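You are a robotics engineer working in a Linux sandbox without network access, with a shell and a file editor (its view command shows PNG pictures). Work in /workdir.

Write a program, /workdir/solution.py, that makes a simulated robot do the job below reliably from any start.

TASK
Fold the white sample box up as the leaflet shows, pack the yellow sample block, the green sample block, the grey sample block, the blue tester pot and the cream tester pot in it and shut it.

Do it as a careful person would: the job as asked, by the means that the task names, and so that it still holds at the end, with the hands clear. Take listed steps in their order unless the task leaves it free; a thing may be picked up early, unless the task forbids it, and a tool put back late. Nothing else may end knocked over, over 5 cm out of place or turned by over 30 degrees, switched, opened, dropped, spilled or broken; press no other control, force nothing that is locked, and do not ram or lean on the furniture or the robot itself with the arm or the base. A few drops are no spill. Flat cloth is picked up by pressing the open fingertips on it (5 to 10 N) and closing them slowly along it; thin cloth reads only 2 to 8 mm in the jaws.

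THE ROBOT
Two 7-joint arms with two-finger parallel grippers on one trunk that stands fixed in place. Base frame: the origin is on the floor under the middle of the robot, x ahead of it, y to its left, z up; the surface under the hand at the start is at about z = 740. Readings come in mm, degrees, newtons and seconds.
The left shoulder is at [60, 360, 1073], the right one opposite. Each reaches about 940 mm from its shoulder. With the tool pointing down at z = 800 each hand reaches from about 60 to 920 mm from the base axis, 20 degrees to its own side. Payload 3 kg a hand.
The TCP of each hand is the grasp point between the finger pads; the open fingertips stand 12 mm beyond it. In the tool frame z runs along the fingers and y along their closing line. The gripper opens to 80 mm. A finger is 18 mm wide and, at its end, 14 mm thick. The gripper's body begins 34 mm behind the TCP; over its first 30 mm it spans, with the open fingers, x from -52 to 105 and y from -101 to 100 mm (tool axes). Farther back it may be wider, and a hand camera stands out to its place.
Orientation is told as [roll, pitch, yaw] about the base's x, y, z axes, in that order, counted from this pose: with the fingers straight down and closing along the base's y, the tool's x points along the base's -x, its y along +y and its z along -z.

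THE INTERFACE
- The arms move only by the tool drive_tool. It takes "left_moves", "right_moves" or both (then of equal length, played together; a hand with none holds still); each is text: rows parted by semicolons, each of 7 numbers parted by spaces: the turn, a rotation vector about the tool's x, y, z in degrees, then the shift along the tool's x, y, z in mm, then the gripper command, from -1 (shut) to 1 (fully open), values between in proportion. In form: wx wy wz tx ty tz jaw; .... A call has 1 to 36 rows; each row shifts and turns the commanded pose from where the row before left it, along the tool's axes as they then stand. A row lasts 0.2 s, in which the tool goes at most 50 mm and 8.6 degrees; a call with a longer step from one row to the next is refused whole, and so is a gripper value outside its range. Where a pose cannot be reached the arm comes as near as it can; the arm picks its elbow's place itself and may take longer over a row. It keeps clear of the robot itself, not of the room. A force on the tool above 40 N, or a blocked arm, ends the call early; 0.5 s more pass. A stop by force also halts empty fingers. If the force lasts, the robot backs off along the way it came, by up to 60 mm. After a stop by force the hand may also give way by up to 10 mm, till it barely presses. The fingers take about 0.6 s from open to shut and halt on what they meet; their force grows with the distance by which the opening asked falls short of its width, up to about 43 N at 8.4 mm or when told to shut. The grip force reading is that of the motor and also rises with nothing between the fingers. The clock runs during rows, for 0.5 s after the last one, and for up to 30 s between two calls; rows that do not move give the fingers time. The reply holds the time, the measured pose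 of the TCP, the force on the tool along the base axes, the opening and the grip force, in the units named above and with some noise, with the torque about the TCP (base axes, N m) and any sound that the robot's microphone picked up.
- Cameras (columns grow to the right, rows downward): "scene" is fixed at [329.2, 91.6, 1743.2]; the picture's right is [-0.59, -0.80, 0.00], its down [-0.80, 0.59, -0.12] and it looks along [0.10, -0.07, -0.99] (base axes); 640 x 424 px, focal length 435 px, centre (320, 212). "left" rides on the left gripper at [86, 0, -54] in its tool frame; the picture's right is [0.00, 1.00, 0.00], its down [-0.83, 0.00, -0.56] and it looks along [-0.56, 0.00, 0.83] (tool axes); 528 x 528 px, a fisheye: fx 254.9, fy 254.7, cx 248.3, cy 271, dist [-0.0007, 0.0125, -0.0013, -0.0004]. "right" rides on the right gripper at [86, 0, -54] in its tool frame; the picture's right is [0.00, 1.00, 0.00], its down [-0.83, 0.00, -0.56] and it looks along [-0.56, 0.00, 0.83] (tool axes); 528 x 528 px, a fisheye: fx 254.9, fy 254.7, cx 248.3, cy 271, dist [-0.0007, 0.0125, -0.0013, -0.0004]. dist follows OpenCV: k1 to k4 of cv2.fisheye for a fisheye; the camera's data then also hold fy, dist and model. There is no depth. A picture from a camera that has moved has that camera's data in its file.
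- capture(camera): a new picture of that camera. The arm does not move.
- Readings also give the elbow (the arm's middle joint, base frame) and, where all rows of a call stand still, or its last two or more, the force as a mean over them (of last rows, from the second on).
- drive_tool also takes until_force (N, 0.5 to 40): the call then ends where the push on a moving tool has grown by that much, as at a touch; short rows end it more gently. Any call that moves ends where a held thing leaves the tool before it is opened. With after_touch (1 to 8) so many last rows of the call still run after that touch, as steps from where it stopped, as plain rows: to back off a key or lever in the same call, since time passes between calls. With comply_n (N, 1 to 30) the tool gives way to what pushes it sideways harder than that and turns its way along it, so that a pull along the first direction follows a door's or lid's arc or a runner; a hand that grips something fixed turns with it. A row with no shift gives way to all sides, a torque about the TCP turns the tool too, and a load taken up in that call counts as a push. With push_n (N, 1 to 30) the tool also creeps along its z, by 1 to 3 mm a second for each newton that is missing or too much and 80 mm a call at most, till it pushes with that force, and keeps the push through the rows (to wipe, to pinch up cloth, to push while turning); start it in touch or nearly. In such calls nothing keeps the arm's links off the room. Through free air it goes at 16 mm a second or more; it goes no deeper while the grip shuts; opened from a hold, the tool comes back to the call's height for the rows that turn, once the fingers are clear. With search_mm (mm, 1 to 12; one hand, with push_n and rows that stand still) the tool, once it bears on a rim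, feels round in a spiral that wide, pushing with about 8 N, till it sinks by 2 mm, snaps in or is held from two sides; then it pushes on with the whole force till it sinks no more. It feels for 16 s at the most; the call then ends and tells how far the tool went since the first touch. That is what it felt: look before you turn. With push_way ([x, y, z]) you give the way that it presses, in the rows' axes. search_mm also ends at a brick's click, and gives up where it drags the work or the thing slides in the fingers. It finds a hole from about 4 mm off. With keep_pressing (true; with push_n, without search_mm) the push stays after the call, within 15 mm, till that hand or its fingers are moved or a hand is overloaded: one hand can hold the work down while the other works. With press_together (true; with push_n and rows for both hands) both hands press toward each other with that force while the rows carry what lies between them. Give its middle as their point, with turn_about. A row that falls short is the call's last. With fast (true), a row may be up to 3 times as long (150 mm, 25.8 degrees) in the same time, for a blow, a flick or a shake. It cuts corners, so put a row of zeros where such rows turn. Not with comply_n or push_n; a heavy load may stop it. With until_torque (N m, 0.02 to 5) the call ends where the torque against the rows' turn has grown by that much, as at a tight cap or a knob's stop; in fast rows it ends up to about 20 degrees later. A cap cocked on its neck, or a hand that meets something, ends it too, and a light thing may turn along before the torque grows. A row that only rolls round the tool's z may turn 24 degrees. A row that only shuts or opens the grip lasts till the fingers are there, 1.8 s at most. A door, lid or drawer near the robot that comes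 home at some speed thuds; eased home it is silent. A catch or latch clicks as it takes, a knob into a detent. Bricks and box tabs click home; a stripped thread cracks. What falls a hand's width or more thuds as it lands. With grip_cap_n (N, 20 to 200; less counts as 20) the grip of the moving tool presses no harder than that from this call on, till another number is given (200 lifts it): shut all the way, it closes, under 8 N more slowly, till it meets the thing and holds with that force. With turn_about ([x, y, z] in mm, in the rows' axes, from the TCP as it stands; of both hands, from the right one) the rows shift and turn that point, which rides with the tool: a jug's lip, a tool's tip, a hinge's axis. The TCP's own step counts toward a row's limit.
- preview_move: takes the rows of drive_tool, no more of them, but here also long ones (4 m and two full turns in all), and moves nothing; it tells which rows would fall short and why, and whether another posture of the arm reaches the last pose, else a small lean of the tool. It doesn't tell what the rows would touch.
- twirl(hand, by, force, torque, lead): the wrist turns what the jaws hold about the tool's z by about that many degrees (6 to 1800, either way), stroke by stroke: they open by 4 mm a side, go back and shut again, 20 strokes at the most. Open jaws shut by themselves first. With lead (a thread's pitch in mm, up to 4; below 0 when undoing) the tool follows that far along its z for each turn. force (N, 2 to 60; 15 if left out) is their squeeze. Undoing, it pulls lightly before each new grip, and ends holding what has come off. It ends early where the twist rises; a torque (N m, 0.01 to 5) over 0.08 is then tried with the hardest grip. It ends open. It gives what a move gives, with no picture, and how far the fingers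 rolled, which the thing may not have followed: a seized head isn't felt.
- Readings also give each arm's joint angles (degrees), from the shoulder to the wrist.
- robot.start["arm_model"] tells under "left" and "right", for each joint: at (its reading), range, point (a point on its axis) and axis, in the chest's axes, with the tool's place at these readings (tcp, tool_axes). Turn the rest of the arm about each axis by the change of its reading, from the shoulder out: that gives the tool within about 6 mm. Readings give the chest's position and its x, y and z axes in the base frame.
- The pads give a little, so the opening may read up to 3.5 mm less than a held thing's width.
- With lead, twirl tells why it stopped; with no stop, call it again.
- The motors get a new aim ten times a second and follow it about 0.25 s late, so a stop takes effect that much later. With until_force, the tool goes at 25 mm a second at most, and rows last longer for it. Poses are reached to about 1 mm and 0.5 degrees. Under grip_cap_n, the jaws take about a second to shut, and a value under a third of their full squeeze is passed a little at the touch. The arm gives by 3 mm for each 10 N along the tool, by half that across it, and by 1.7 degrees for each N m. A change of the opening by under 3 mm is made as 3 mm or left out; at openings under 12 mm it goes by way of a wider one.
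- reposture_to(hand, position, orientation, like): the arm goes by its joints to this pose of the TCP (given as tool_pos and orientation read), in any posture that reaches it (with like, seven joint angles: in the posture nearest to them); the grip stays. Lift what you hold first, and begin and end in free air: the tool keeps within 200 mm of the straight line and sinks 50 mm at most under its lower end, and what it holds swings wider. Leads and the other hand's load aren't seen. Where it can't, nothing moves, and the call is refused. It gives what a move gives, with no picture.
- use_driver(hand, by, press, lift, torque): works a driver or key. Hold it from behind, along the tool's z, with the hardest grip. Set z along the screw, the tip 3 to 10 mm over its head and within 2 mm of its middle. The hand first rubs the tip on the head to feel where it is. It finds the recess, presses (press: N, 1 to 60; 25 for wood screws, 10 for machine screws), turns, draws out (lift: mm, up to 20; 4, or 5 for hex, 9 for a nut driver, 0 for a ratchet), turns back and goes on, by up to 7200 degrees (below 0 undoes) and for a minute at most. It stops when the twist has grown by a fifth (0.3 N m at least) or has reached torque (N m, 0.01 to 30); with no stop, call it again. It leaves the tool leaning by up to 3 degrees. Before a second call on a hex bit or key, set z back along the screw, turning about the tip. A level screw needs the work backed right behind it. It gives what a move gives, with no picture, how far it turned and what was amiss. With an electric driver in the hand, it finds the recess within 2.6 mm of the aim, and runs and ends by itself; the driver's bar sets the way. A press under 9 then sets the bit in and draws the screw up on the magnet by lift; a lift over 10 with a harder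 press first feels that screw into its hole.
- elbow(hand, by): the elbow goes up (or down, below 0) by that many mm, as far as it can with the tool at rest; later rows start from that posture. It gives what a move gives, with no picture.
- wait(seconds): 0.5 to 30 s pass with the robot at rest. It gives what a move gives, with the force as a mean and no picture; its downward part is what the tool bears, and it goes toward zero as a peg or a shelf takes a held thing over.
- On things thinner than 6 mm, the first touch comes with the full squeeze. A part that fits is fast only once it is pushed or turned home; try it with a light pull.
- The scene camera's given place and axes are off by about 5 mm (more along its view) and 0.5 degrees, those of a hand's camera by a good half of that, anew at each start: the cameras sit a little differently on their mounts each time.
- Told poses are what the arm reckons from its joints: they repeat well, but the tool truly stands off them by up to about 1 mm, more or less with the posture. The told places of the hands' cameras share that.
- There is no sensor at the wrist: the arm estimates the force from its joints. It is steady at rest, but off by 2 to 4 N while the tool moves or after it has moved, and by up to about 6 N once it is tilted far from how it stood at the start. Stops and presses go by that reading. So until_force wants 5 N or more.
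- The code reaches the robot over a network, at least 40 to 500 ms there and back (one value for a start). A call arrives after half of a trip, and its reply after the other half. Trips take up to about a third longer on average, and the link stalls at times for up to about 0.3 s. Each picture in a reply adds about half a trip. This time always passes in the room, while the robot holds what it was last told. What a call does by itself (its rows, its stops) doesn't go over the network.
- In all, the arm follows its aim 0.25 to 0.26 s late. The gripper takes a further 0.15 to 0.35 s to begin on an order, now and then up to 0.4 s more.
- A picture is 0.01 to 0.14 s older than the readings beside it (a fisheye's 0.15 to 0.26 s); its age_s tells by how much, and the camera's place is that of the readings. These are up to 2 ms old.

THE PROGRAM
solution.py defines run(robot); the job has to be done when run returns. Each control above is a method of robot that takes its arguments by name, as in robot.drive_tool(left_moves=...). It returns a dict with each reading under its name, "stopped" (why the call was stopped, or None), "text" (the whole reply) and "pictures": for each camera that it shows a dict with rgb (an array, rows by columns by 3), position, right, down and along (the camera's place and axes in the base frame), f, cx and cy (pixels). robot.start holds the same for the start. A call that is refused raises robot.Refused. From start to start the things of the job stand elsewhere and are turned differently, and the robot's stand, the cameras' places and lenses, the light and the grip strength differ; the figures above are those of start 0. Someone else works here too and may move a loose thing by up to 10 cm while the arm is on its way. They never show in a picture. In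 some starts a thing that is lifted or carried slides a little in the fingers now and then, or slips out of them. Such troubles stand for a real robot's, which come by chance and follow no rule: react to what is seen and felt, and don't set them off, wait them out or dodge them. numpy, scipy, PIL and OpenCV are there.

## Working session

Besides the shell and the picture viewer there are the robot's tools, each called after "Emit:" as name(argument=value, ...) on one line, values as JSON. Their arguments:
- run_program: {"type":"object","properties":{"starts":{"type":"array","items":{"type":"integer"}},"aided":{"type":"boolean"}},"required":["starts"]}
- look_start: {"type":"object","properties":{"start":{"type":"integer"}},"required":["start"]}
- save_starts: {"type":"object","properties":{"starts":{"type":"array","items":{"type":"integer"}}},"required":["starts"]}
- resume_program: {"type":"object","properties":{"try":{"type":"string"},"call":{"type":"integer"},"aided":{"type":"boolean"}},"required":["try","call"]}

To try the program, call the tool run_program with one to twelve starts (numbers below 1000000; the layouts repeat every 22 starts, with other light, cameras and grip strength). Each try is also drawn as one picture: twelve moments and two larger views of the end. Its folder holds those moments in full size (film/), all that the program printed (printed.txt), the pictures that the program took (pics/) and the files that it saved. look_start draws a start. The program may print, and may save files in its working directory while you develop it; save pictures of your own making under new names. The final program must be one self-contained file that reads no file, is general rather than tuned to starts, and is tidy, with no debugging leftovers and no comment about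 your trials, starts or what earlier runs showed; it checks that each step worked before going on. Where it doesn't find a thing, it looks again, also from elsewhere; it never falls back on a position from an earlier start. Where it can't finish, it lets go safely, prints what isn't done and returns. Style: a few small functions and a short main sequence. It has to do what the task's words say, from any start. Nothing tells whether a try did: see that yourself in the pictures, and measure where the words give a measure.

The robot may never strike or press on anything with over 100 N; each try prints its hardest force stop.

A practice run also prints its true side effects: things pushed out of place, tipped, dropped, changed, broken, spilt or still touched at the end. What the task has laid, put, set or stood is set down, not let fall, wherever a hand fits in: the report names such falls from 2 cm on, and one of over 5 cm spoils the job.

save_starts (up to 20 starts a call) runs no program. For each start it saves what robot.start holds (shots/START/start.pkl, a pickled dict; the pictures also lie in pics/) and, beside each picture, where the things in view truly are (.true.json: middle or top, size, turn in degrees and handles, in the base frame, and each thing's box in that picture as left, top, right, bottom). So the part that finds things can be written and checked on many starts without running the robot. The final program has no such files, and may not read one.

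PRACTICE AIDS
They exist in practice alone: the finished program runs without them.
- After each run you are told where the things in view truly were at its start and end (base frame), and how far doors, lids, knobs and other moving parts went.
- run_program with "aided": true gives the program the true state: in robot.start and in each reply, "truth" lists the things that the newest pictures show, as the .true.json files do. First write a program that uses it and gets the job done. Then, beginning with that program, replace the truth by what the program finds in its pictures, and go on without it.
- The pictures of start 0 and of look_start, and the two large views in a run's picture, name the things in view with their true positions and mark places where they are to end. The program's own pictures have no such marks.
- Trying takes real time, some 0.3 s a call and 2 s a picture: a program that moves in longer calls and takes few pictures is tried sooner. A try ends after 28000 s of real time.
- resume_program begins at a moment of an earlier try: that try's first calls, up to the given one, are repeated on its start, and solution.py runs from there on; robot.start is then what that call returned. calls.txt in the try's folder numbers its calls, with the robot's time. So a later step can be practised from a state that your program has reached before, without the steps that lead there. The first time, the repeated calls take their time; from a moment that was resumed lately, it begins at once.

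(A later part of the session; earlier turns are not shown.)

```bash
cd /workdir; cat src/e_fold.py dev/hook.py mk pr
```

```text
# ---------------------------------------------------------------- folding

class Panel:
    """A panel of the blank and the finger edge that folds it, in the upright plane across its crease."""

    def __init__(self, box, crease, out, width, turn, wedge=0, edge=None):
        self.box, self.width = box, width
        self.crease, self.out = np.array([*crease, 0.0]), np.array([*out, 0.0])
        self.turn = rot(np.cross(Z, self.out), wedge) @ turn
        self.edge = np.array(edge or (low_corner(turn), -14 * np.sign(turn[:, 1] @ self.out), TIP))

    def at(self, u, z):
        return self.box.pose(self.crease + self.out * u + Z * z, self.turn, self.edge)

    def behind(self, angle, radius):
        c, s = cs(angle)
        return self.at(radius * c + 1.5 * s, 1.5 + radius * s - 1.5 * c)

    def read(self, arm):
        p, R = arm.pose
        d = self.box.local(p + R @ self.box.flip @ self.edge) - self.crease
        return d @ self.out, d[2]

    def lifting(self, low, end):
        L = self.width
        return [self.at(L + 8, 3)] + [self.at((L - 4) * cs(a)[0], max(3, (L - 3) * cs(a)[1] - low - a / 18)) for a in range(10, end + 1, 7)]


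def scoop(arm, panel, later, give=5.5, more=2.5):
    """Press on a flat panel's cut edge and lift it by friction, so that a finger can get under it."""
    L = panel.width
    arm.approach(0, panel.at(L + 7, 0), *later)
    arm.move(panel.at(L + 7, 5))
    arm.move(panel.at(L + 7, -2), step=2)
    floor, aim = panel.read(arm)[1] - 1, L + 1.5 - give
    for _ in range(4):
        arm.move(panel.at(aim, floor), step=3)
        edge = panel.read(arm)[0]
        load = edge - aim
        if edge < L - 9:
            return arm.move(panel.at(L + 8, 3), step=10)
        if abs(load - give) < .7:
            break
        aim -= 1.1 * (give - load)

    def arc(angle):
        c, s = cs(angle)
        press = load + more * np.interp(angle, (0, 10, 22, 40), (0, 1, 1, -1))
        return panel.at(edge - L + (L - press) * c, floor + (L - press + press * c) * s)

    c, s = cs(45)
    arm.move(*map(arc, np.r_[np.arange(0, 20, 85 / L), np.arange(20, 47, 170 / L)]))
    note('scoop', floor + 1, edge - L, load, np.hypot(*np.subtract(panel.read(arm), (edge - L, 0))) - L)
    arm.move(panel.at((L + 6) * c, (L + 6) * s), panel.at(L + 8, (L + 6) * s), step=10)


def overbend(arm, panel, peak, dwell):
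    """Push a lifted panel past upright and hold it there, since the card springs back."""
    L = panel.width
    way = panel.lifting(6, 80) + [panel.behind(a, L - 9) for a in [*range(90, peak, 8), peak]]
    arm.move(way[0])
    arm.move(*way[1:], step=8)
    arm.robot.wait(seconds=dwell)
    arm.move(*[panel.behind(a, L - 9) for a in range(peak, 70, -20)], panel.at(15, L + 15), step=15)


def half(shape, s):
    return shape[shape[:, 0] * s > 0]


def fold_side(bench, s):
    flat = np.vstack([LID, FRONT, half(SIDES, -min(s, 0))])
    box = prepare(bench, np.vstack([flat, half(SIDES, s)]), 195 - 45 * s, -25, [(150, -28), (-150, -28)])
    hold(bench.back, (-34 * s, 57, 3), stance(-90, -5), 64)
    panel = Panel(box, (81.5 * s, -28), (s, 0), 47, stance(90, 15))
    scoop(bench.front, Panel(box, (81.5 * s, -28), (s, 0), 47, stance(90, 15), -3), [panel.behind(153, 38)])
    overbend(bench.front, panel, 153, 28)
    bench.front.rest()
    bench.check_gone(half(SIDES, s), flat)


def fold_ear(bench, sx, sy):
    """Pinch an ear and turn it about its crease."""
    box = prepare(bench, np.vstack([LID, FRONT]), 178, -5)
    arm, holder = (bench.front, bench.back)[::-sy]

    def pose(angle, yaw, up=41):
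        swing = rot(Y, 8 * sx) @ rot(Z, sx * sy * angle)
        return box.pose([81.5 * sx, 78.3 * sy, 1.5] + swing @ [0, 38 * sy - 2, up], swing @ stance(yaw), (0, 0, 0))

    hold(holder, (0, 30 - 180 * sy, 3), stance(90 * sy, 10 * sy), 80)
    ways = {yaw: [pose(angle, yaw) for angle in range(0, 150, 21)] for yaw in (90, -90)}
    yaw = max(ways, key=lambda yaw: arm.plan(*ways[yaw])[1])
    arm.approach(50, *ways[yaw])
    arm.move(pose(0, yaw), step=20)
    arm.grip(0, grip_cap_n=20)
    if not 1.5 < arm.width < 6:
        raise Trouble('the ear was not grasped')
    arm.move(*[pose(angle, yaw) for angle in np.linspace(0, 146, 20)[1:]])
    arm.robot.wait(seconds=10)
    arm.move(*[pose(angle, yaw) for angle in np.linspace(146, 85, 9)[1:]])
    arm.grip(25)
    arm.move(pose(85, yaw, 110))
    arm.rest()


def fold_front(bench):
    """Raise the front wall, roll its inner wall over the ears and squeeze the tabs home."""
    box, arm, turn = prepare(bench, np.vstack([LID, FRONT]), 190, -5, [(50, -205)]), bench.front, stance(180)

    def finger(angle, back):
        (c, s), (c2, s2) = cs(angle), cs(2 * angle)
        return box.pose((50, -81.5 + 6.6 * s + 33 * s2 - 1.5 * c2 - back, 48.8 + 6.6 * c + 33 * c2 + 1.5 * s2), turn)

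    hold(bench.back, (-20, 80, 3), stance(0), 80)
    scoop(arm, Panel(box, (50, -81.5), (0, -1), 101, stance(180, 0, 6), -2), [finger(35, 39)], 5, 2)
    way = Panel(box, (50, -81.5), (0, -1), 101, turn).lifting(10, 87)
    arm.move(way[0])
    arm.move(*way[1:], step=12)
    arm.move(*[finger(angle, 14) for angle in range(0, 40, 5)], step=8)
    for jaw in (16, 32, 50):
        arm.move(*[finger(35, 14 + jaw / 2)] * 3, jaw=jaw)
    for angle, jaw in ((42, 50), (48, 52), (54, 51), (60, 41), (66, 35), (72, 30)):
        arm.move(*[finger(angle, jaw / 2)] * 3, jaw=jaw)
    arm.move(box.pose((50, -68.4, 12.5), turn), step=4)
    bench.back.rise(15)
    arm.move(*[box.pose((50, -78.2, 14.5), turn)] * 4, jaw=0, grip_cap_n=200)
    width = float(arm.width)
    arm.grip(40)
    arm.rest()
    if width > 12:
        raise Trouble('the inner wall did not go down')
    bench.check_gone(FRONT, LID)


def press_front(bench):
    box = prepare(bench, LID, 190, -100)
    hold(bench.front, (0, -78, 52), stance(90, 10), 70, 20)


def raise_back(bench):
    """Fold the back crease by tipping the tray over while the lid is held flat."""
    box, arm = prepare(bench, LID, 190, -100), bench.front

    def finger(angle, press):
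        return box.pose([0, 81.5, 1.5] + rot(X, -angle) @ [0, press - 164.5, 12], stance(90, 10), (-9, 0, TIP))

    hold(bench.back, (0, 254, 2), stance(-90, -20), 80, 22)
    arm.approach(0, finger(0, -15), finger(45, 2), finger(92, 2))
    arm.move(above(finger(0, -15), 20), finger(0, -8))
    arm.move(finger(0, 4), step=3)
    arm.move(*[finger(angle, 4 if angle < 30 else 2) for angle in np.linspace(0, 92, 36)[1:]])
    arm.robot.wait(seconds=20)
    arm.move(*[finger(angle, 1) for angle in range(92, 55, -3)], finger(56, -25))
    arm.rest()
    bench.check_gone(TRAY, LID)


def fold_flap(bench):
    """Bend the flap only a little: its spring against the front wall is what keeps the lid shut."""
    box = prepare(bench, LID, 190, -100, [(0, 343)])
    hold(bench.front, (0, 147, 2), stance(90), 80, 28)
    lifted = Panel(box, (0, 281.3), (0, 1), 39, stance(-90, -8), edge=(-9, 0, TIP))
    scoop(bench.back, Panel(box, (0, 281.3), (0, 1), 39, stance(0, 0, 8), -3), [lifted.at(47, 3)], 4.5, 1.5)
    overbend(bench.back, lifted, 96, .5)
    bench.back.rest()
    bench.check_gone(FLAP, WINGS)


def fold_wing(bench, s, shape):
    box = prepare(bench, shape, 212 - 23 * s, -100, [(137 * s, 244)])
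    hold(bench.front, (-10 * s, 147, 2), stance(90), 70, 28)
    lifted = Panel(box, (77 * s, 248), (s, 0), 38, stance(-90, -15))
    scoop(bench.back, Panel(box, (77 * s, 240), (s, 0), 38, stance(-90, -8), -3), [lifted.behind(160, 29)], 4.5, 1.5)
    overbend(bench.back, lifted, 160, 15)
    bench.back.rest()


def shut(bench):
    """Swing the lid over, steer its flap in behind the front wall and press it level."""
    box, front, back = prepare(bench, TRAY, 190, -120), bench.front, bench.back

    def lid(angle):
        c, s = cs(angle)
        hinge, radius, up = (1.5, 195 + angle / 12, 22) if angle <= 70 else (1.5, 179, 0)
        if angle > 90:
            hinge, radius = 48.3, np.interp(angle, (94, 118), (132, 92))
        return box.pose((0, 81.5 + radius * c + 1.5 * s, hinge + radius * s - 1.5 * c), stance(-90, -20), (-9, 0, TIP - up))

    def flap(angle, radius=38, back=0):
        (c, s), (c2, s2) = cs(22), cs(angle)
        return box.pose((0, 81.5 - 153 * c - radius * c2 - back, 48.3 + 153 * s - radius * s2), stance(90, 24), (-9, 0, TIP - 8))

    hold(front, (0, -80, 51), stance(90, 28), 70, 10)
    back.go(box.pose((0, 340, 150), stance(-90, -20)), *map(lid, range(26, 183, 26)))
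    back.move(lid(26), jaw=0)
    back.move(*map(lid, range(30, 132, 4)), step=15)
    front.rise(56)
    front.move(flap(0, 90), jaw=60)
    back.move(*map(lid, [*range(134, 159, 4), 159]), step=15)
    front.move(flap(26, 70), flap(26, 45), step=15)
    front.move(flap(26, 39), *map(flap, range(29, 88, 3)), step=3)
    for angle, way in ((161, 1), (163, 3), (165, 5), (167, 6.5), (169, 8)):
        back.move(lid(angle), step=1.5)
        front.move(flap(86, 38, way), step=3)
    front.move(flap(86, 38, 20), step=3)
    front.move(flap(0, 130))
    back.move(*map(lid, range(170, 183)))
    back.robot.wait(seconds=20)
    back.move(above(back.aim, 25), step=2)


# ---------------------------------------------------------------- the job

def steps():
    """The job as (what is done, function, arguments), in the leaflet's order."""
    return [('find the blank', get_ready),
            *[('fold a side up', fold_side, s) for s in (-1, 1)],
            *[('fold an ear in', fold_ear, sx, sy) for sy in (-1, 1) for sx in (1, -1)],
            ('fold the front wall', fold_front),
            ('press the front wall home', press_front),
            ('fold the back wall up', raise_back),
            ('fold the flap in', fold_flap),
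            ('fold the near wing in', fold_wing, -1, WINGS),
            ('fold the far wing in', fold_wing, 1, half(WINGS, 1)),
            ('set the box on its base', lambda bench: (bench.rest(), carry_tray(bench, bench.box, 40))),
            *[(f'pack a {slot[0]}', pack, slot) for slot in SLOTS],
            ('shut the lid', shut)]


def insist(bench, step, *arguments):
    """Do a step, and begin it again from a new look when it goes wrong."""
    for _ in range(3):
        try:
            step(bench, *arguments)
            return True
        except (Trouble, bench.robot.Refused) as trouble:
            print('Trouble:', trouble)
    return False


def run(robot):
    bench, todo = Bench(robot), steps()
    while todo and insist(bench, *todo[0][1:]):
        todo.pop(0)
    insist(bench, Bench.rest)
    print('Not done: ' + ', '.join(step[0] for step in todo) if todo else 'The box is folded, packed and shut.')


# ================================================================ DEV HOOK
import json, time, traceback
TRUTH, CALLS, CLOCK = {}, [0], [0]


def note(tag, *v):
    print('   ', tag, *[np.round(x, 1) if not isinstance(x, str) else x for x in v])


class Spy:
    def __init__(self, robot):
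        self.r, self.start, self.Refused = robot, robot.start, robot.Refused

    def __getattr__(self, name):
        def call(**k):
            CALLS[0] += 1
            r = getattr(self.r, name)(**k)
            CLOCK[0] = r.get('time_s', CLOCK[0])
            if name == 'capture':
                TRUTH.update({t['name']: dict(t, at=CALLS[0]) for t in r.get('truth', [])})
            if (r.get('stopped') and ('until_force' not in k or 'its limit' in r['text'])) or 'out of reach' in r['text']:
                print('    !! call', CALLS[0], [f.name for f in traceback.extract_stack()[-7:-1]], r['text'].split('\n')[0][:230])
            if 'heard' in r['text']:
                print('    >> call', CALLS[0], [l for l in r['text'].split('\n') if 'heard' in l])
            return r
        return call


def hinges():
    b = TRUTH.get('white sample box')
    if b:
        print(' tilt', b['tilt'], ' '.join('%s=%.0f%s' % (''.join(w[0] for w in n[17:].split()), t['now'], '' if t['at'] > CALLS[0] - 6 else '?')
              for n, t in sorted(TRUTH.items()) if n.startswith('white sample box') and abs(t.get('now', 0)) > 1.5), end='')
    print()


def err(name, x, y, yaw, period=360):
    t = TRUTH.get(name)
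    return '%s(%.1f %.1f %.1f)' % (name.split()[0], x - t['centre'][0], y - t['centre'][1], wrap(yaw - t['yaw'], period)) if t else ''


def spy(owner, name, after):
    f = owner[name] if isinstance(owner, dict) else getattr(owner, name)

    def g(*a, **k):
        r = f(*a, **k)
        after(r, *a)
        return r
    g.__name__ = name
    owner.__setitem__(name, g) if isinstance(owner, dict) else setattr(owner, name, g)


SCORE, SCORES = [0], []
spy(globals(), 'fit', lambda r, *a: SCORE.__setitem__(0, r[1]))
spy(Bench, 'find_box', lambda r, b, *a: (print('    call', CALLS[0], 'box', np.round([r.x, r.y, r.yaw], 1), *SCORES, err('white sample box', r.x, r.y, r.yaw, 180)[5:], end=''), hinges(), SCORES.clear()))
def items_seen(r, b, *a):
    bad = [err(n, i.frame.x, i.frame.y, i.frame.yaw * i.block, 180 if i.block else 1e-3) for n, i in b.items.items() if n in TRUTH and np.hypot(*(i.frame.origin[:2] - TRUTH[n]['centre'][:2])) > 3.5]
    if bad or len(b.items) + len(b.packed) < 5:
        print('    items', len(b.items), *bad)


spy(Bench, 'find_items', items_seen)
spy(Bench, 'fit_box', lambda r, b, v, shape, far, step: SCORES.append('%d:%.2f' % (far, r[1])))
spy(Bench, 'find_leaflet', lambda r, b, f: note('leaflet', [b.leaflet.x, b.leaflet.y, b.leaflet.yaw], SCORE[0] * 10))
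spy(Bench, 'find_end', lambda r, b: note('end', b.end))
spy(globals(), 'calibrate', lambda r, *a: note('mount', r))
spy(globals(), 'take', lambda r, b, arm, item, *a: note('took', item.name, arm.name, arm.width, err(item.name, b.items[item.name].frame.x, b.items[item.name].frame.y, b.items[item.name].frame.yaw, 180)))


def save(*a):
    print(*a, file=open('states.txt', 'a'), flush=True)


def dump(b):
    F = lambda f: f and [round(float(v), 2) for v in (f.x, f.y, f.yaw)] + [f.side]
    return json.dumps(dict(call=CALLS[0], leaflet=F(b.leaflet), end=b.end and float(b.end), box=F(b.box), upright=b.upright, packed=b.packed, heard=b.heard,
                           items={n: F(i.frame)[:3] for n, i in b.items.items()}, mounts=[np.round(a.mount, 2).tolist() for a in b.arms]))


def run(robot):
    b = Bench(Spy(robot))
    if STATE:
        CALLS[0] = STATE['call']
        b.leaflet, b.box, b.upright, b.packed = Frame(*STATE['leaflet']), Frame(*STATE['box']), STATE['upright'], STATE['packed']
        b.end = STATE['end']
        b.items = {n: Item(n, *v) for n, v in STATE['items'].items()}
        b.back, b.front = b.arms[::b.box.side]
        for a, m in zip(b.arms, STATE['mounts']):
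            a.mount = np.array(m)
    for i, (name, step, *arguments) in list(enumerate(steps()))[FIRST:LAST + 1]:
        save('STATE', i, dump(b))
        print('==', i, name, 't=%d' % CLOCK[0], 'cpu=%d' % time.process_time())
        try:
            assert insist(b, step, *arguments)
        except Exception as e:
            print('FAILED', repr(e), [(f.name, f.lineno) for f in traceback.extract_tb(e.__traceback__)][1:])
            break
    else:
        b.rest()
        save('STATE', i + 1, dump(b))
    for c in ('left', 'right', 'scene'):
        b.robot.capture(camera=c)
    hinges()
#!/usr/bin/env python3
"""./mk [last] | ./mk RUN FIRST [LAST] | ./mk final"""
import sys, glob, json
a=sys.argv[1:]; src=''.join(open(f).read() for f in sorted(glob.glob('/workdir/src/[a-e]_*.py')))
if a==['final']: open('/workdir/solution.py','w').write(src); sys.exit()
state,first,last=None,0,99
if len(a)==1: last=int(a[0])
if len(a)>1:
    d=glob.glob('/workdir/runs/%03d_*'%int(a[0]))[0]; first=int(a[1]); last=int(a[2]) if len(a)>2 else 99
    state=[json.loads(l.split(' ',2)[2]) for l in open(d+'/states.txt') if l.startswith('STATE %d '%first)][-1]
    print('resume',d.split('/')[-1],'call',state['call'])
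open('/workdir/solution.py','w').write(src+open('/workdir/dev/hook.py').read()+'\nSTATE, FIRST, LAST = %r, %d, %d\n'%(state,first,last))
#!/bin/bash
grep -v ^STATE /workdir/runs/$(printf %03d $1)_*/printed.txt
```

```bash
cd /workdir; ls runs | tail -8; ls runs/054*; ./pr 54 | cut -c1-220; cat dev/dry2.py
```

```text
050_start4
051_start4
052_start1
052_start12
052_start19
052_start5
053_start4
054_start4
calls.txt
film
film.png
pics
printed.txt
solution.py
states.txt
== 0 find the blank t=0 cpu=0
    leaflet [689.6 -42.9 -91.7] 9.5
    end 444
    mount [ 3.3 -1.3  2.7 -0.1 -0.9  0.5]
    mount [3.8 1.2 4.8 0.1 0.4 0.5]
    leaflet [689.  -41.4 -91.4] 9.5
== 1 fold a side up t=59 cpu=10
    call 38 box [428.6   6.9  -2.5] 8:0.62 120:0.62 (1.6 0.9 -0.5) tilt 0 
    took grey sample block right 39.3 grey(-2.6 -0.7 0.2)
    call 58 box [428.8   6.8  -2.5] 8:0.63 120:0.62 (1.8 0.8 -0.5) tilt 0 
    call 75 box [429.4 -18.2  -1.9] 104:0.22 2:0.22 8:0.62 120:0.62 (2.4 1.8 0.1) tilt 0 
    scoop 0.2 0.8 4.8 -2.9
    call 105 box [430.9 -21.5  -1.7] 104:0.14 2:0.14 8:0.86 120:0.86 (0.9 0.5 0.3) tilt 0 
== 2 fold a side up t=218 cpu=36
    call 109 box [431.  -21.5  -1.7] 0:-0.12 8:0.86 120:0.86 (1.0 0.5 0.3) tilt 0 
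    scoop -0.0 -4.7 5.0 -1.7
    call 141 box [427.2 -24.1  -2.6] 104:0.46 2:0.46 8:0.85 120:0.85 (1.2 0.9 0.4) tilt 0 lbe=-12? lfe=-12? ls=77?
== 3 fold an ear in t=311 cpu=48
    call 145 box [427.2 -24.1  -2.6] 0:0.03 8:0.85 120:0.85 (1.2 0.9 0.4) tilt 0 lbe=-12? lfe=-12? ls=77?
    call 162 box [428.9  -9.4  -1.9] 104:0.20 2:0.20 8:0.85 120:0.85 (0.9 0.6 0.1) tilt 0 lbe=-12? lfe=-12? ls=77? rs=83?
== 4 fold an ear in t=401 cpu=64
    call 190 box [429.4  -9.6  -1.8] 104:0.29 2:0.29 8:0.86 120:0.86 (1.4 0.4 0.2) tilt 0 lbe=-12? lfe=-12? ls=77? rfe=85 rs=83?
== 5 fold an ear in t=468 cpu=75
    call 218 box [430.4  -9.6  -1.6] 104:0.29 2:0.29 8:0.86 120:0.86 (1.4 0.4 0.4) tilt 0 lbe=-12? lfe=-12? ls=77? rfe=85 rs=81?
== 6 fold an ear in t=534 cpu=85
    call 246 box [430.5  -8.6  -1.7] 104:0.68 2:0.68 8:0.86 120:0.86 (1.5 1.4 0.3) tilt 0 lbe=-12? lfe=85? ls=82? rbe=85 rfe=85 rs=81?
== 7 fold the front wall t=606 cpu=95
    call 274 box [431.3  -8.2  -1.9] 104:0.66 2:0.66 8:0.86 120:0.86 (1.3 0.8 0.1) tilt 0 lbe=-12? lfe=85? ls=82? rbe=85 rfe=85 rs=82?
    scoop 0.0 0.9 4.4 -2.2
    call 318 box [432.7  -6.9  -1.7] 104:0.35 2:0.35 8:0.87 120:0.87 (1.7 1.1 0.3) tilt 0 lbe=85? lfe=85? ls=81? rbe=85? rfe=87 rs=82?
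Trouble: the card did not fold
    call 322 box [431.3  -7.5  -2. ] 0:0.71 8:0.81 120:0.81 (0.3 0.5 -0.0) tilt 0 lbe=85? lfe=85? ls=81? rbe=85? rfe=87 rs=82?
    scoop 0.1 0.3 5.1 -2.3
    call 367 box [431.9  -6.9  -2. ] 104:0.37 2:0.37 8:0.87 120:0.87 (-0.1 1.1 0.0) tilt 0 lbe=85? lfe=85? ls=81? rbe=85? rfe=90 rs=81? wt=74
== 8 press the front wall home t=795 cpu=118
    call 371 box [431.9  -6.9  -2. ] 0:-0.02 8:0.87 120:0.87 (-0.1 1.1 0.0) tilt 0 lbe=85? lfe=85? ls=81? rbe=85? rfe=90 rs=81? wt=74
Trouble: the box has been moved
    call 387 box [431.3  -6.5  -2.1] 104:0.28 2:-0.00 8:0.87 120:0.87 (0.3 1.5 -0.1) tilt 0 lbe=85? lfe=85? ls=88? rbe=85? rfe=90 rs=88? wt=75
Trouble: the box has been moved
    call 403 box [431.8  -6.5  -2. ] 104:0.27 2:0.00 8:0.87 120:0.87 (-0.2 1.5 0.0) tilt 0 lbe=85? lfe=85? ls=88? rbe=85? rfe=90 rs=88? wt=76
Trouble: the box has been moved
FAILED AssertionError() []
 tilt 0 lbe=85 lfe=85? ls=88 rbe=85 rfe=90? rs=88 wt=76?
import sys,json,pickle,traceback; sys.path[:0]=['.','dev']
import glob,truth,numpy as np
from mock import Mock
LEAF=json.load(open('dev/leaf.json'))
def build():
    G={'note':lambda *a:None}; exec(compile(''.join(open(f).read() for f in sorted(glob.glob('src/[a-e]_*.py'))),'sol','exec'),G); return G
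def dry(s,verbose=False):
    G=build(); T=truth.load(s); st=pickle.load(open(f'shots/{s}/start.pkl','rb')); Frame=G['Frame']; L=Frame(*LEAF[str(s%22)])
    m=Mock(st['left_joint angles'],st['right_joint angles'],(L(0,96,0)[:2],L.yaw)); B=G['Bench']; A=G['Arm']; cnt={'shift':0,'slide':0,'carry_tray':0}
    name=['']
    m.tag=lambda:name[0]+'/'+[f.name for f in traceback.extract_stack() if f.filename=='sol' and f.name not in('move','go','grip','touch','rise','press','approach','<lambda>')][-1]
    m.door={12:392,13:442,5:492,1:542,20:542}.get(s%22,392); B.find_end=lambda b:setattr(b,'end',m.door-52); import why; why.install(G)
    A.look=lambda a:None; B.find_leaflet=lambda b,f:setattr(b,'leaflet',L)
    def fb(b,shape): b.rest(); return b.box
    B.confirm=B.check_gone=lambda *a:None
    B.find_box=fb; G['fit']=lambda *a:(np.array([*T['white sample box']['centre'][:2],T['white sample box']['yaw']]),1); G['calibrate']=lambda *a:0
    b=B(m); b.items={n:G['Item'](n,*T[n]['centre'][:2],T[n]['yaw']) for n in G['HUES']}; B.find_items=lambda b:None
    G['fit_item']=lambda v,n,*a:b.items[n]
    rd=G['Panel'].read; G['Panel'].read=lambda p,arm:(max(rd(p,arm)[0],p.width+1),0.)
    tk=G['take']; W=[3]
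    def take(bench,arm,item,turn,way): m.floor=item.width(turn); tk(bench,arm,item,turn,way)
    G['take']=take; pt=G['put']
    def put(*a): pt(*a); m.floor=3
    G['put']=put
    dt=m.drive_tool
    def drive(**k):
        if k.get('until_force')==8: k.pop('until_force')
        dt2=dt(**k)
        for h in m.w: dt2[h+'_gripper_width']=max(m.w[h],m.floor)
        return dt2
    m.floor=3; m.drive_tool=drive
    for k in cnt:
        def w(*a,_f=G[k],_k=k): cnt[_k]+=1; return _f(*a)
        G[k]=w
    try:
        for i,(n,f,*a) in enumerate(G['steps']()): name[0]='%d %s'%(i,f.__name__); f(b,*a)
        b.rest(); r='ok'
    except G['Trouble'] as e: r='TROUBLE %s %s'%(name[0],e)
    print(s,'side',b.box.side,'leaf',LEAF[str(s%22)],r,cnt); m.report(); sys.stdout.flush()
for s in map(int,sys.argv[1:]): dry(s)
```

```bash
cd /workdir; ls runs/054_start4/pics/*.png | xargs -n1 basename | tr '\n' ' '; echo; sed -n '368,392p' runs/054_start4/calls.txt | cut -c1-160; cat dev/sheet.py; cat runs/054_start4/states.txt | cut -c1-100
```

```text
000_left.png 000_right.png 000_scene.png 010_left.png 012_right.png 016_left.png 020_left.png 023_left.png 031_right.png 035_right.png 038_right.png 045_left.png 047_right.png 052_right.png 070_left.png 072_right.png 081_right.png 090_left.png 093_right.png 102_right.png 127_left.png 129_right.png 131_left.png 133_right.png 142_right.png 168_left.png 171_right.png 173_left.png 175_right.png 183_right.png 192_left.png 194_right.png 202_right.png 222_left.png 225_right.png 232_right.png 253_left.png 255_right.png 263_left.png 283_left.png 285_right.png 293_left.png 313_left.png 315_right.png 323_right.png 360_left.png 362_right.png 364_left.png 366_right.png 373_right.png 411_left.png 413_right.png 415_left.png 417_right.png 425_right.png 432_left.png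 434_right.png 441_right.png 448_left.png 450_right.png 458_right.png 459_left.png 460_right.png 461_scene.png 
368 799.1 s wait
369 799.4 s capture
370 800.8 s wait
371 801.0 s capture
372 810.9 s reposture_to
373 812.2 s drive_tool
374 813.5 s drive_tool
375 815.2 s drive_tool
376 817.0 s drive_tool
377 818.2 s wait
378 818.4 s capture
379 820.5 s wait
380 822.2 s drive_tool
381 823.5 s wait
382 824.4 s drive_tool
383 826.5 s reposture_to
384 827.7 s wait
385 828.0 s capture
386 829.4 s wait
387 829.6 s capture
388 839.3 s reposture_to
389 840.6 s drive_tool
390 841.8 s drive_tool
391 843.5 s drive_tool
392 845.3 s drive_tool
import sys,cv2,glob,numpy as np
# sheet.py RUN n1 n2 ... -> v/s.png
d=glob.glob('/workdir/runs/%03d_*'%int(sys.argv[1]))[0]
ims=[]
for n in sys.argv[2:]:
    for f in sorted(glob.glob(d+'/pics/%03d_*.png'%int(n))):
        im=cv2.imread(f); im=im[:380] if im.shape[0]==528 else cv2.resize(im,(528,380)); cv2.putText(im,f.split('/')[-1],(5,15),0,.5,(0,0,255),1); ims.append(im)
k=2 if len(ims)<=4 else 3
while len(ims)%k: ims.append(ims[0]*0)
cv2.imwrite('/workdir/v/s.png',np.vstack([np.hstack(ims[i:i+k]) for i in range(0,len(ims),k)]))
STATE 0 {"call": 0, "leaflet": null, "end": 330.0, "box": null, "upright": false, "packed": [], "hea
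STATE 1 {"call": 34, "leaflet": [689.0, -41.38, -91.45, 1], "end": 444.0, "box": [425.88, 3.38, -2.5
STATE 2 {"call": 105, "leaflet": [689.0, -41.38, -91.45, 1], "end": 444.0, "box": [430.91, -21.5, -1
STATE 3 {"call": 141, "leaflet": [689.0, -41.38, -91.45, 1], "end": 444.0, "box": [427.16, -24.12, -
STATE 4 {"call": 181, "leaflet": [689.0, -41.38, -91.45, 1], "end": 444.0, "box": [428.92, -9.38, -1
STATE 5 {"call": 209, "leaflet": [689.0, -41.38, -91.45, 1], "end": 444.0, "box": [429.42, -9.62, -1
STATE 6 {"call": 237, "leaflet": [689.0, -41.38, -91.45, 1], "end": 444.0, "box": [430.42, -9.62, -1
STATE 7 {"call": 265, "leaflet": [689.0, -41.38, -91.45, 1], "end": 444.0, "box": [430.54, -8.62, -1
STATE 8 {"call": 367, "leaflet": [689.0, -41.38, -91.45, 1], "end": 444.0, "box": [431.92, -6.88, -1
```

```bash
cd /workdir; python3 dev/sheet.py 54 415 417 425 461
```

```text
(no output)
```

View /workdir/v/s.png

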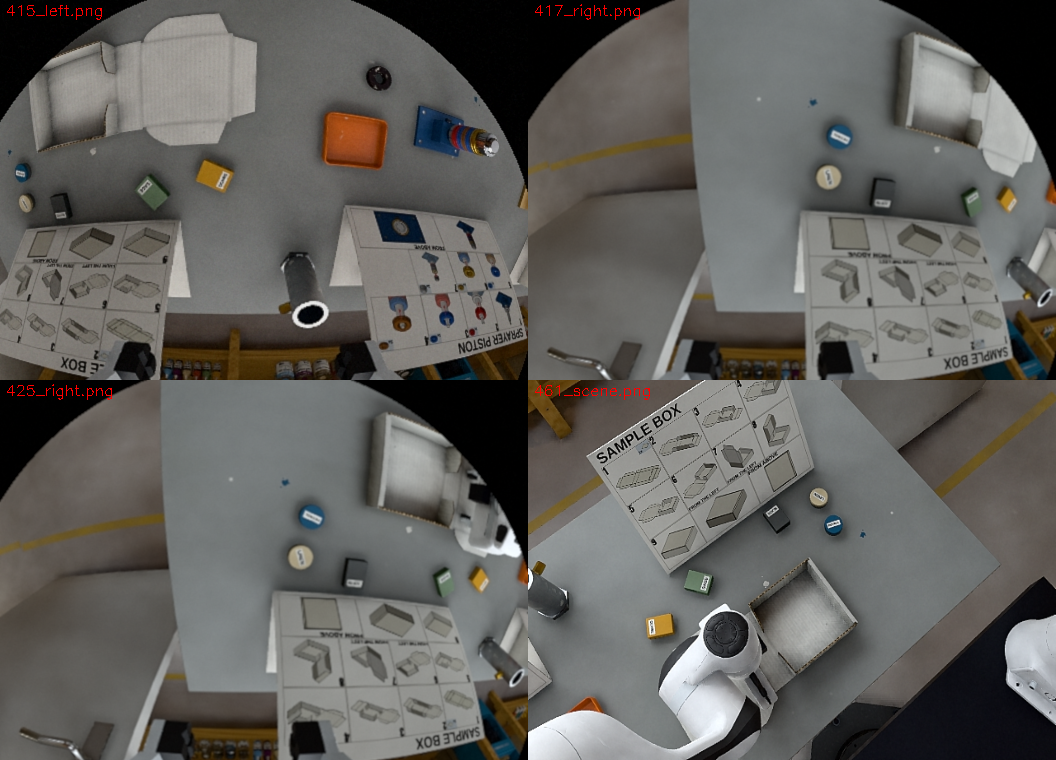

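```bash
cd /workdir; cat dev/mock.py dev/why.py; cat d3; cat dev/leaf.json
```

```text
"""Kinematic stand-in for the robot: follows rows by pseudo-inverse, records clearances."""
import sys, inspect, numpy as np
sys.path[:0]=['/workdir/dev']
from scipy.spatial.transform import Rotation as Rot
from ik import frames, postures, spheres, LIM, mir
DOWN=np.diag([-1.,1,-1])
BOXES=[((-24,-102,-100),(24,102,-34),'body'),((-52,-16,-86),(-22,16,-44),'block'),((22,-22,-80),(105,22,-34),'cam'),((-30,-90,-175),(30,0,-120),'grip')]
def boxpts(lo,hi,s=22):
    ax=[np.linspace(a,b,max(2,int((b-a)/s)+2)) for a,b in zip(lo,hi)]
    P=np.stack(np.meshgrid(*ax),-1).reshape(-1,3); return P[((P==lo)|(P==hi)).sum(1)>=2]
PTS=[boxpts(np.array(a),np.array(b)) for a,b,_ in BOXES]; PN=sum([[n]*len(p) for p,(_,_,n) in zip(PTS,BOXES)],[]); PTS=np.vstack(PTS)
def rx(a,k):
    c,s=np.cos(np.radians(a)),np.sin(np.radians(a))
    return np.array([[c,0,s],[0,1,0],[-s,0,c]]) if k==1 else np.array([[c,-s,0],[s,c,0],[0,0,1]])
OFF=[(0,0,0),(0,0,0),(0,0,0),(82.5,0,316),(-82.5,0,384),(0,0,0),(-88,0,0)]
def fkj(q):
    R=np.eye(3); p=np.array([60,-360,1073.]); A=[];O=[]
    for i,k in enumerate((2,1,2,1,2,1,2)):
        p=p+R@OFF[i]; A.append(R[:,k]); O.append(p); R=R@rx(q[i],k)
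    p=p+R[:,2]*207; A=np.array(A)
    return p,R,np.vstack([np.cross(A,p-np.array(O)).T/1000,A.T])
def follow(q,p,R):
    q=q.copy()
    for _ in range(30):
        p0,R0,J=fkj(q); e=np.r_[(p-p0)/1000,Rot.from_matrix(R@R0.T).as_rotvec()]
        if np.abs(e[:3]).max()<2e-4 and np.abs(e[3:]).max()<1e-3: return q,0
        for _ in range(3):
            d=np.degrees(J.T@np.linalg.solve(J@J.T+1e-5*np.eye(6),e)); d*=min(1,4/np.abs(d).max())
            bad=((q+d<LIM[:,0])|(q+d>LIM[:,1]))
            if not bad.any(): break
            J[:,bad]=0
        q=np.clip(q+d,LIM[:,0],LIM[:,1])
    return q,np.linalg.norm(e[:3])*1000+np.degrees(np.linalg.norm(e[3:]))
def shape(h,q):
    p,R,_=fkj(q); M=mir(h); C,r,n=spheres(h,q)
    return dict(p=M@p,R=M@R,C=C[0],r=r,n=n,P=(p+PTS@R.T)@M)
def boxd(s,P):
    L=(P-s['p'])@s['R']; D=[]
    for lo,hi,_ in BOXES:
        d=np.maximum(lo-L,L-hi); D.append(np.linalg.norm(np.maximum(d,0),axis=1)+np.minimum(d.max(1),0))
    return np.array(D)
def clear(a,b):
    out=[]; D=np.linalg.norm(a['C'][:,None]-b['C'][None],axis=2)-a['r'][:,None]-b['r']
    i,j=np.unravel_index(D.argmin(),D.shape); arm=(D.min(),a['n'][i]+'/'+b['n'][j])
    for s,t in ((a,b),(b,a)):
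        for D,nm in ((boxd(s,t['C'])-t['r'],t['n']),(boxd(s,t['P']),PN)):
            i,j=np.unravel_index(D.argmin(),D.shape); out.append((D.min(),BOXES[i][2]+'/'+nm[j]))
    return arm,min(out)
def leafd(s,leaf):
    (cx,cy),yaw=leaf; R=rx(yaw,2); P=np.vstack([s['C'],s['P'],s['p']]); r=np.r_[s['r'],np.zeros(len(PTS)),12]
    L=(P-[cx,cy,740])@R   # front foot at local y=-96, leaning back to y=+34 at z=265
    u=np.array([0,130,265])/295.2; n=np.array([0,-265,130])/295.2; L=L-[0,-96,0]
    d=np.stack([np.abs(L[:,0])-210,np.abs(L@u-147.6)-147.6,np.abs(L@n+4)-4],1)
    D=np.linalg.norm(np.maximum(d,0),axis=1)+np.minimum(d.max(1),0)-r; i=D.argmin()
    return D[i],(s['n']+PN+['tcp'])[i]
class Mock:
    door=392
    class Refused(Exception): pass
    def __init__(s,ql,qr,leaf=None,depth=1):
        s.q={'left':np.array(ql,float),'right':np.array(qr,float)}; s.w={'left':80,'right':80}; s.leaf=leaf; s.rec={}; s.depth=depth
        s.sh={h:shape(h,s.q[h]) for h in s.q}; s.cmd={h:s.pose(h) for h in s.q}; s.start=s.reply()
    def pose(s,h):
        p,R,_=fkj(s.q[h]); M=mir(h); return M@p,M@R@M
    def reply(s,stopped=None):
        r={'stopped':stopped,'text':'','time_s':0,'truth':[],'pictures':{}}
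        for h in s.q:
            p,R=s.pose(h); r.update({h+'_tool_pos':p.tolist(),h+'_orientation':Rot.from_matrix(R@DOWN).as_euler('xyz',degrees=True).tolist(),h+'_wrist_force':[0,0,0],h+'_ft_torque':[0,0,0],h+'_gripper_width':s.w[h],h+'_joint angles':s.q[h].tolist(),h+'_finger_force':0})
        return r
    def tag(s):
        f=sys._getframe(); st=[]
        while f:
            if f.f_code.co_filename=='sol': st.append(f)
            f=f.f_back
        st=st[::-1]; d=min(s.depth,len(st)-1)
        return '%s:%d %s'%(st[d-1].f_code.co_name,st[d-1].f_lineno,st[d].f_code.co_name)
    def check(s,h,tag,err=0):
        s.sh[h]=shape(h,s.q[h]); q=s.q[h]; arm,hand=clear(s.sh['left'],s.sh['right']); R=s.rec.setdefault(tag,{})
        E=frames(q)[1][0][0]
        v={'arm':arm,'hand':hand,'lim':(np.minimum(q-LIM[:,0],LIM[:,1]-q).min(),h[0]+str(np.minimum(q-LIM[:,0],LIM[:,1]-q).argmin()+1)),'q4':(q[3],h[0]),'q6':(abs(q[5]) if abs(q[4])<45 else 45,h[0]),'err':(-err,h[0])}
        sh=s.sh[h]; P=np.vstack([sh['C'],sh['P']]); r=np.r_[sh['r'],np.zeros(len(PTS))]; sg=np.sign(s.leaf[1]); vv=((P-[*s.leaf[0],0])@rx(s.leaf[1],2))[:,1]
        v['door']=((np.hypot(np.maximum(0,s.door-sg*P[:,1]),np.maximum(0,np.abs(P[:,0]+90*sg-s.leaf[0][0])-22))-r).min(),h[0]); v['side']=((np.maximum(470+sg*P[:,1],P[:,2]-1005)-r).min(),h[0])
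        if s.leaf: d,n=leafd(s.sh[h],s.leaf); v['leaf']=(d,h[0]+n)
        for k,x in v.items():
            if k not in R or x[0]<R[k][0]: R[k]=x
    def drive_tool(s,left_moves=None,right_moves=None,until_force=None,**kw):
        tag=s.tag()
        for h,txt in (('left',left_moves),('right',right_moves)):
            if not txt: continue
            rows=[list(map(float,r.split())) for r in txt.split(';')]; assert len(rows)<=36
            for i,v in enumerate(rows):
                assert np.linalg.norm(v[:3])<=8.6 and np.linalg.norm(v[3:6])<=50,v
                p,R=s.cmd[h]; s.w[h]=max(3,(v[6]+1)*40)
                if not any(v[:6]): continue
                p,R=s.cmd[h]=p+R@v[3:6],R@Rot.from_rotvec(v[:3],degrees=True).as_matrix(); M=mir(h)
                s.q[h],err=follow(s.q[h],M@p,M@R@M); s.check(h,tag,err)
                if until_force and i>=len(rows)*.55: s.cmd[h]=s.pose(h); return s.reply('touch')
        return s.reply()
    def reposture_to(s,hand,position,orientation,like):
        R=Rot.from_euler('xyz',orientation,degrees=True).as_matrix()@DOWN; Q=postures(hand,np.array(position),R,1); tag=s.tag()
        if not len(Q): s.check(hand,tag,999); s.cmd[hand]=np.array(position),R; return s.reply()
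        Q2=Q.copy(); Q2[:,:3]=(Q[:,:3]*[1,-1,1]+[360,180,360])%360-180; Q=np.vstack([Q,Q2]); Q=np.vstack([Q,like]) if np.abs(fkj(np.array(like))[0]-mir(hand)@position).max()<1 else Q
        q0,q1=s.q[hand],Q[np.linalg.norm(Q-like,axis=1).argmin()]
        for t in np.linspace(0,1,10)[1:]:
            s.q[hand]=q0+(q1-q0)*t; s.check(hand,tag)
        s.cmd[hand]=s.pose(hand); return s.reply()
    def wait(s,seconds): return s.reply()
    def capture(s,camera): return s.reply()
    def report(s,all=False):
        LIMS={'arm':20,'hand':8,'lim':5,'q4':35,'q6':8,'err':-.5,'leaf':10,'door':10,'side':5}
        for tag,R in s.rec.items():
            t=' '.join('%s %d %s'%(k,*v)+';' for k,v in R.items() if all or v[0]<LIMS[k])
            if t: print('  ',tag,'|',t)
def load(path='/workdir/solution.py'):
    G={'print':lambda *a,**k:None,'open':lambda *a:open('/dev/null','w')}; exec(compile(open(path).read(),'sol','exec'),G); return G
    
_load=load
def load(path='/workdir/solution.py'):
    G=_load(path); rd=G['Panel'].read
    G['Panel'].read=lambda s,arm:(max(rd(s,arm)[0],s.width+1),0.)
    return G
import numpy as np
from scipy.spatial.distance import cdist
def install(G):
    A=G['Arm']; go=A.go
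    def go2(self,pose,*later,**k):
        try: go(self,pose,*later,**k)
        except G['Trouble']:
            poses=(pose,*later); opts=[G['postures'](self.mirror@p,self.mirror@R@self.mirror) for p,R in poses]
            print('  no room',self.name,np.round(pose[0]),[len(o) for o in opts])
            if all(map(len,opts)):
                q=st=opts[0]; parts=[]
                def comp(q):
                    other=self.bench.arms[self.side>0]; c,r=G['balls'](q); c,o=c@self.mirror,G['balls'](other.joints[None])[0][0]@other.mirror
                    ap=cdist(c.reshape(-1,3),o).reshape(len(q),len(r),-1)-r; L=G['LIMITS']
                    return np.array([(self.bench.off_fixtures(c)-r).min(1),(ap.min(2)-10-r).min(1),3*np.minimum(q-L[0],L[1]-q).min(1),3*(q[:,3]-30),3*(125-abs(q[:,4])),10+1.5*abs(q[:,5])])
                for l in opts: q=l[cdist(q,l).argmin(1)]; parts.append(comp(q))
                P=np.min(parts,0); T=np.min([comp(st+s*(self.joints-st)) for s in (.2,.4,.6,.8)],0)+10
                print('   hand',[round(self.bench.off_fixtures(p+G['HAND']@R.T).min()) for p,R in poses],'now',self.joints.round())
                for i in np.argsort(-np.minimum(P,T+5).min(0))[:12:4]: print('   q',st[i].round(),'elbow',(G['balls'](st[i:i+1])[0][0,2]@self.mirror).round(),'fix/arm/lim/q4/q5/q6',P[:,i].round(),'travel',T[:,i].round())
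            raise
    A.go=go2
#!/bin/bash
OMP_NUM_THREADS=1 python3 -u /workdir/dev/dry3.py "$@" 2>&1 | tail -40
{"0": [715, 31, -94.0], "1": [452, 125, 85.0], "2": [701, -27, -87.0], "3": [812, -42, -86], "4": [688, -40, -91.0], "5": [502, 42, 98.0], "6": [849, 88, -82], "7": [709, 98, -92], "8": [816, 57, -90.0], "9": [703, 57, -85.0], "10": [708, -81, -93], "11": [754, 43, -89.0], "12": [447, -2, 98.0], "13": [445, 39, 92.0], "14": [727, -2, -89.0], "15": [814, 19, -93], "16": [733, -24, -94.0], "17": [758, 51, -90], "18": [745, -150, -84], "19": [741, 28, -92], "20": [447, 149, 93.0], "21": [742, -89, -83]}
```

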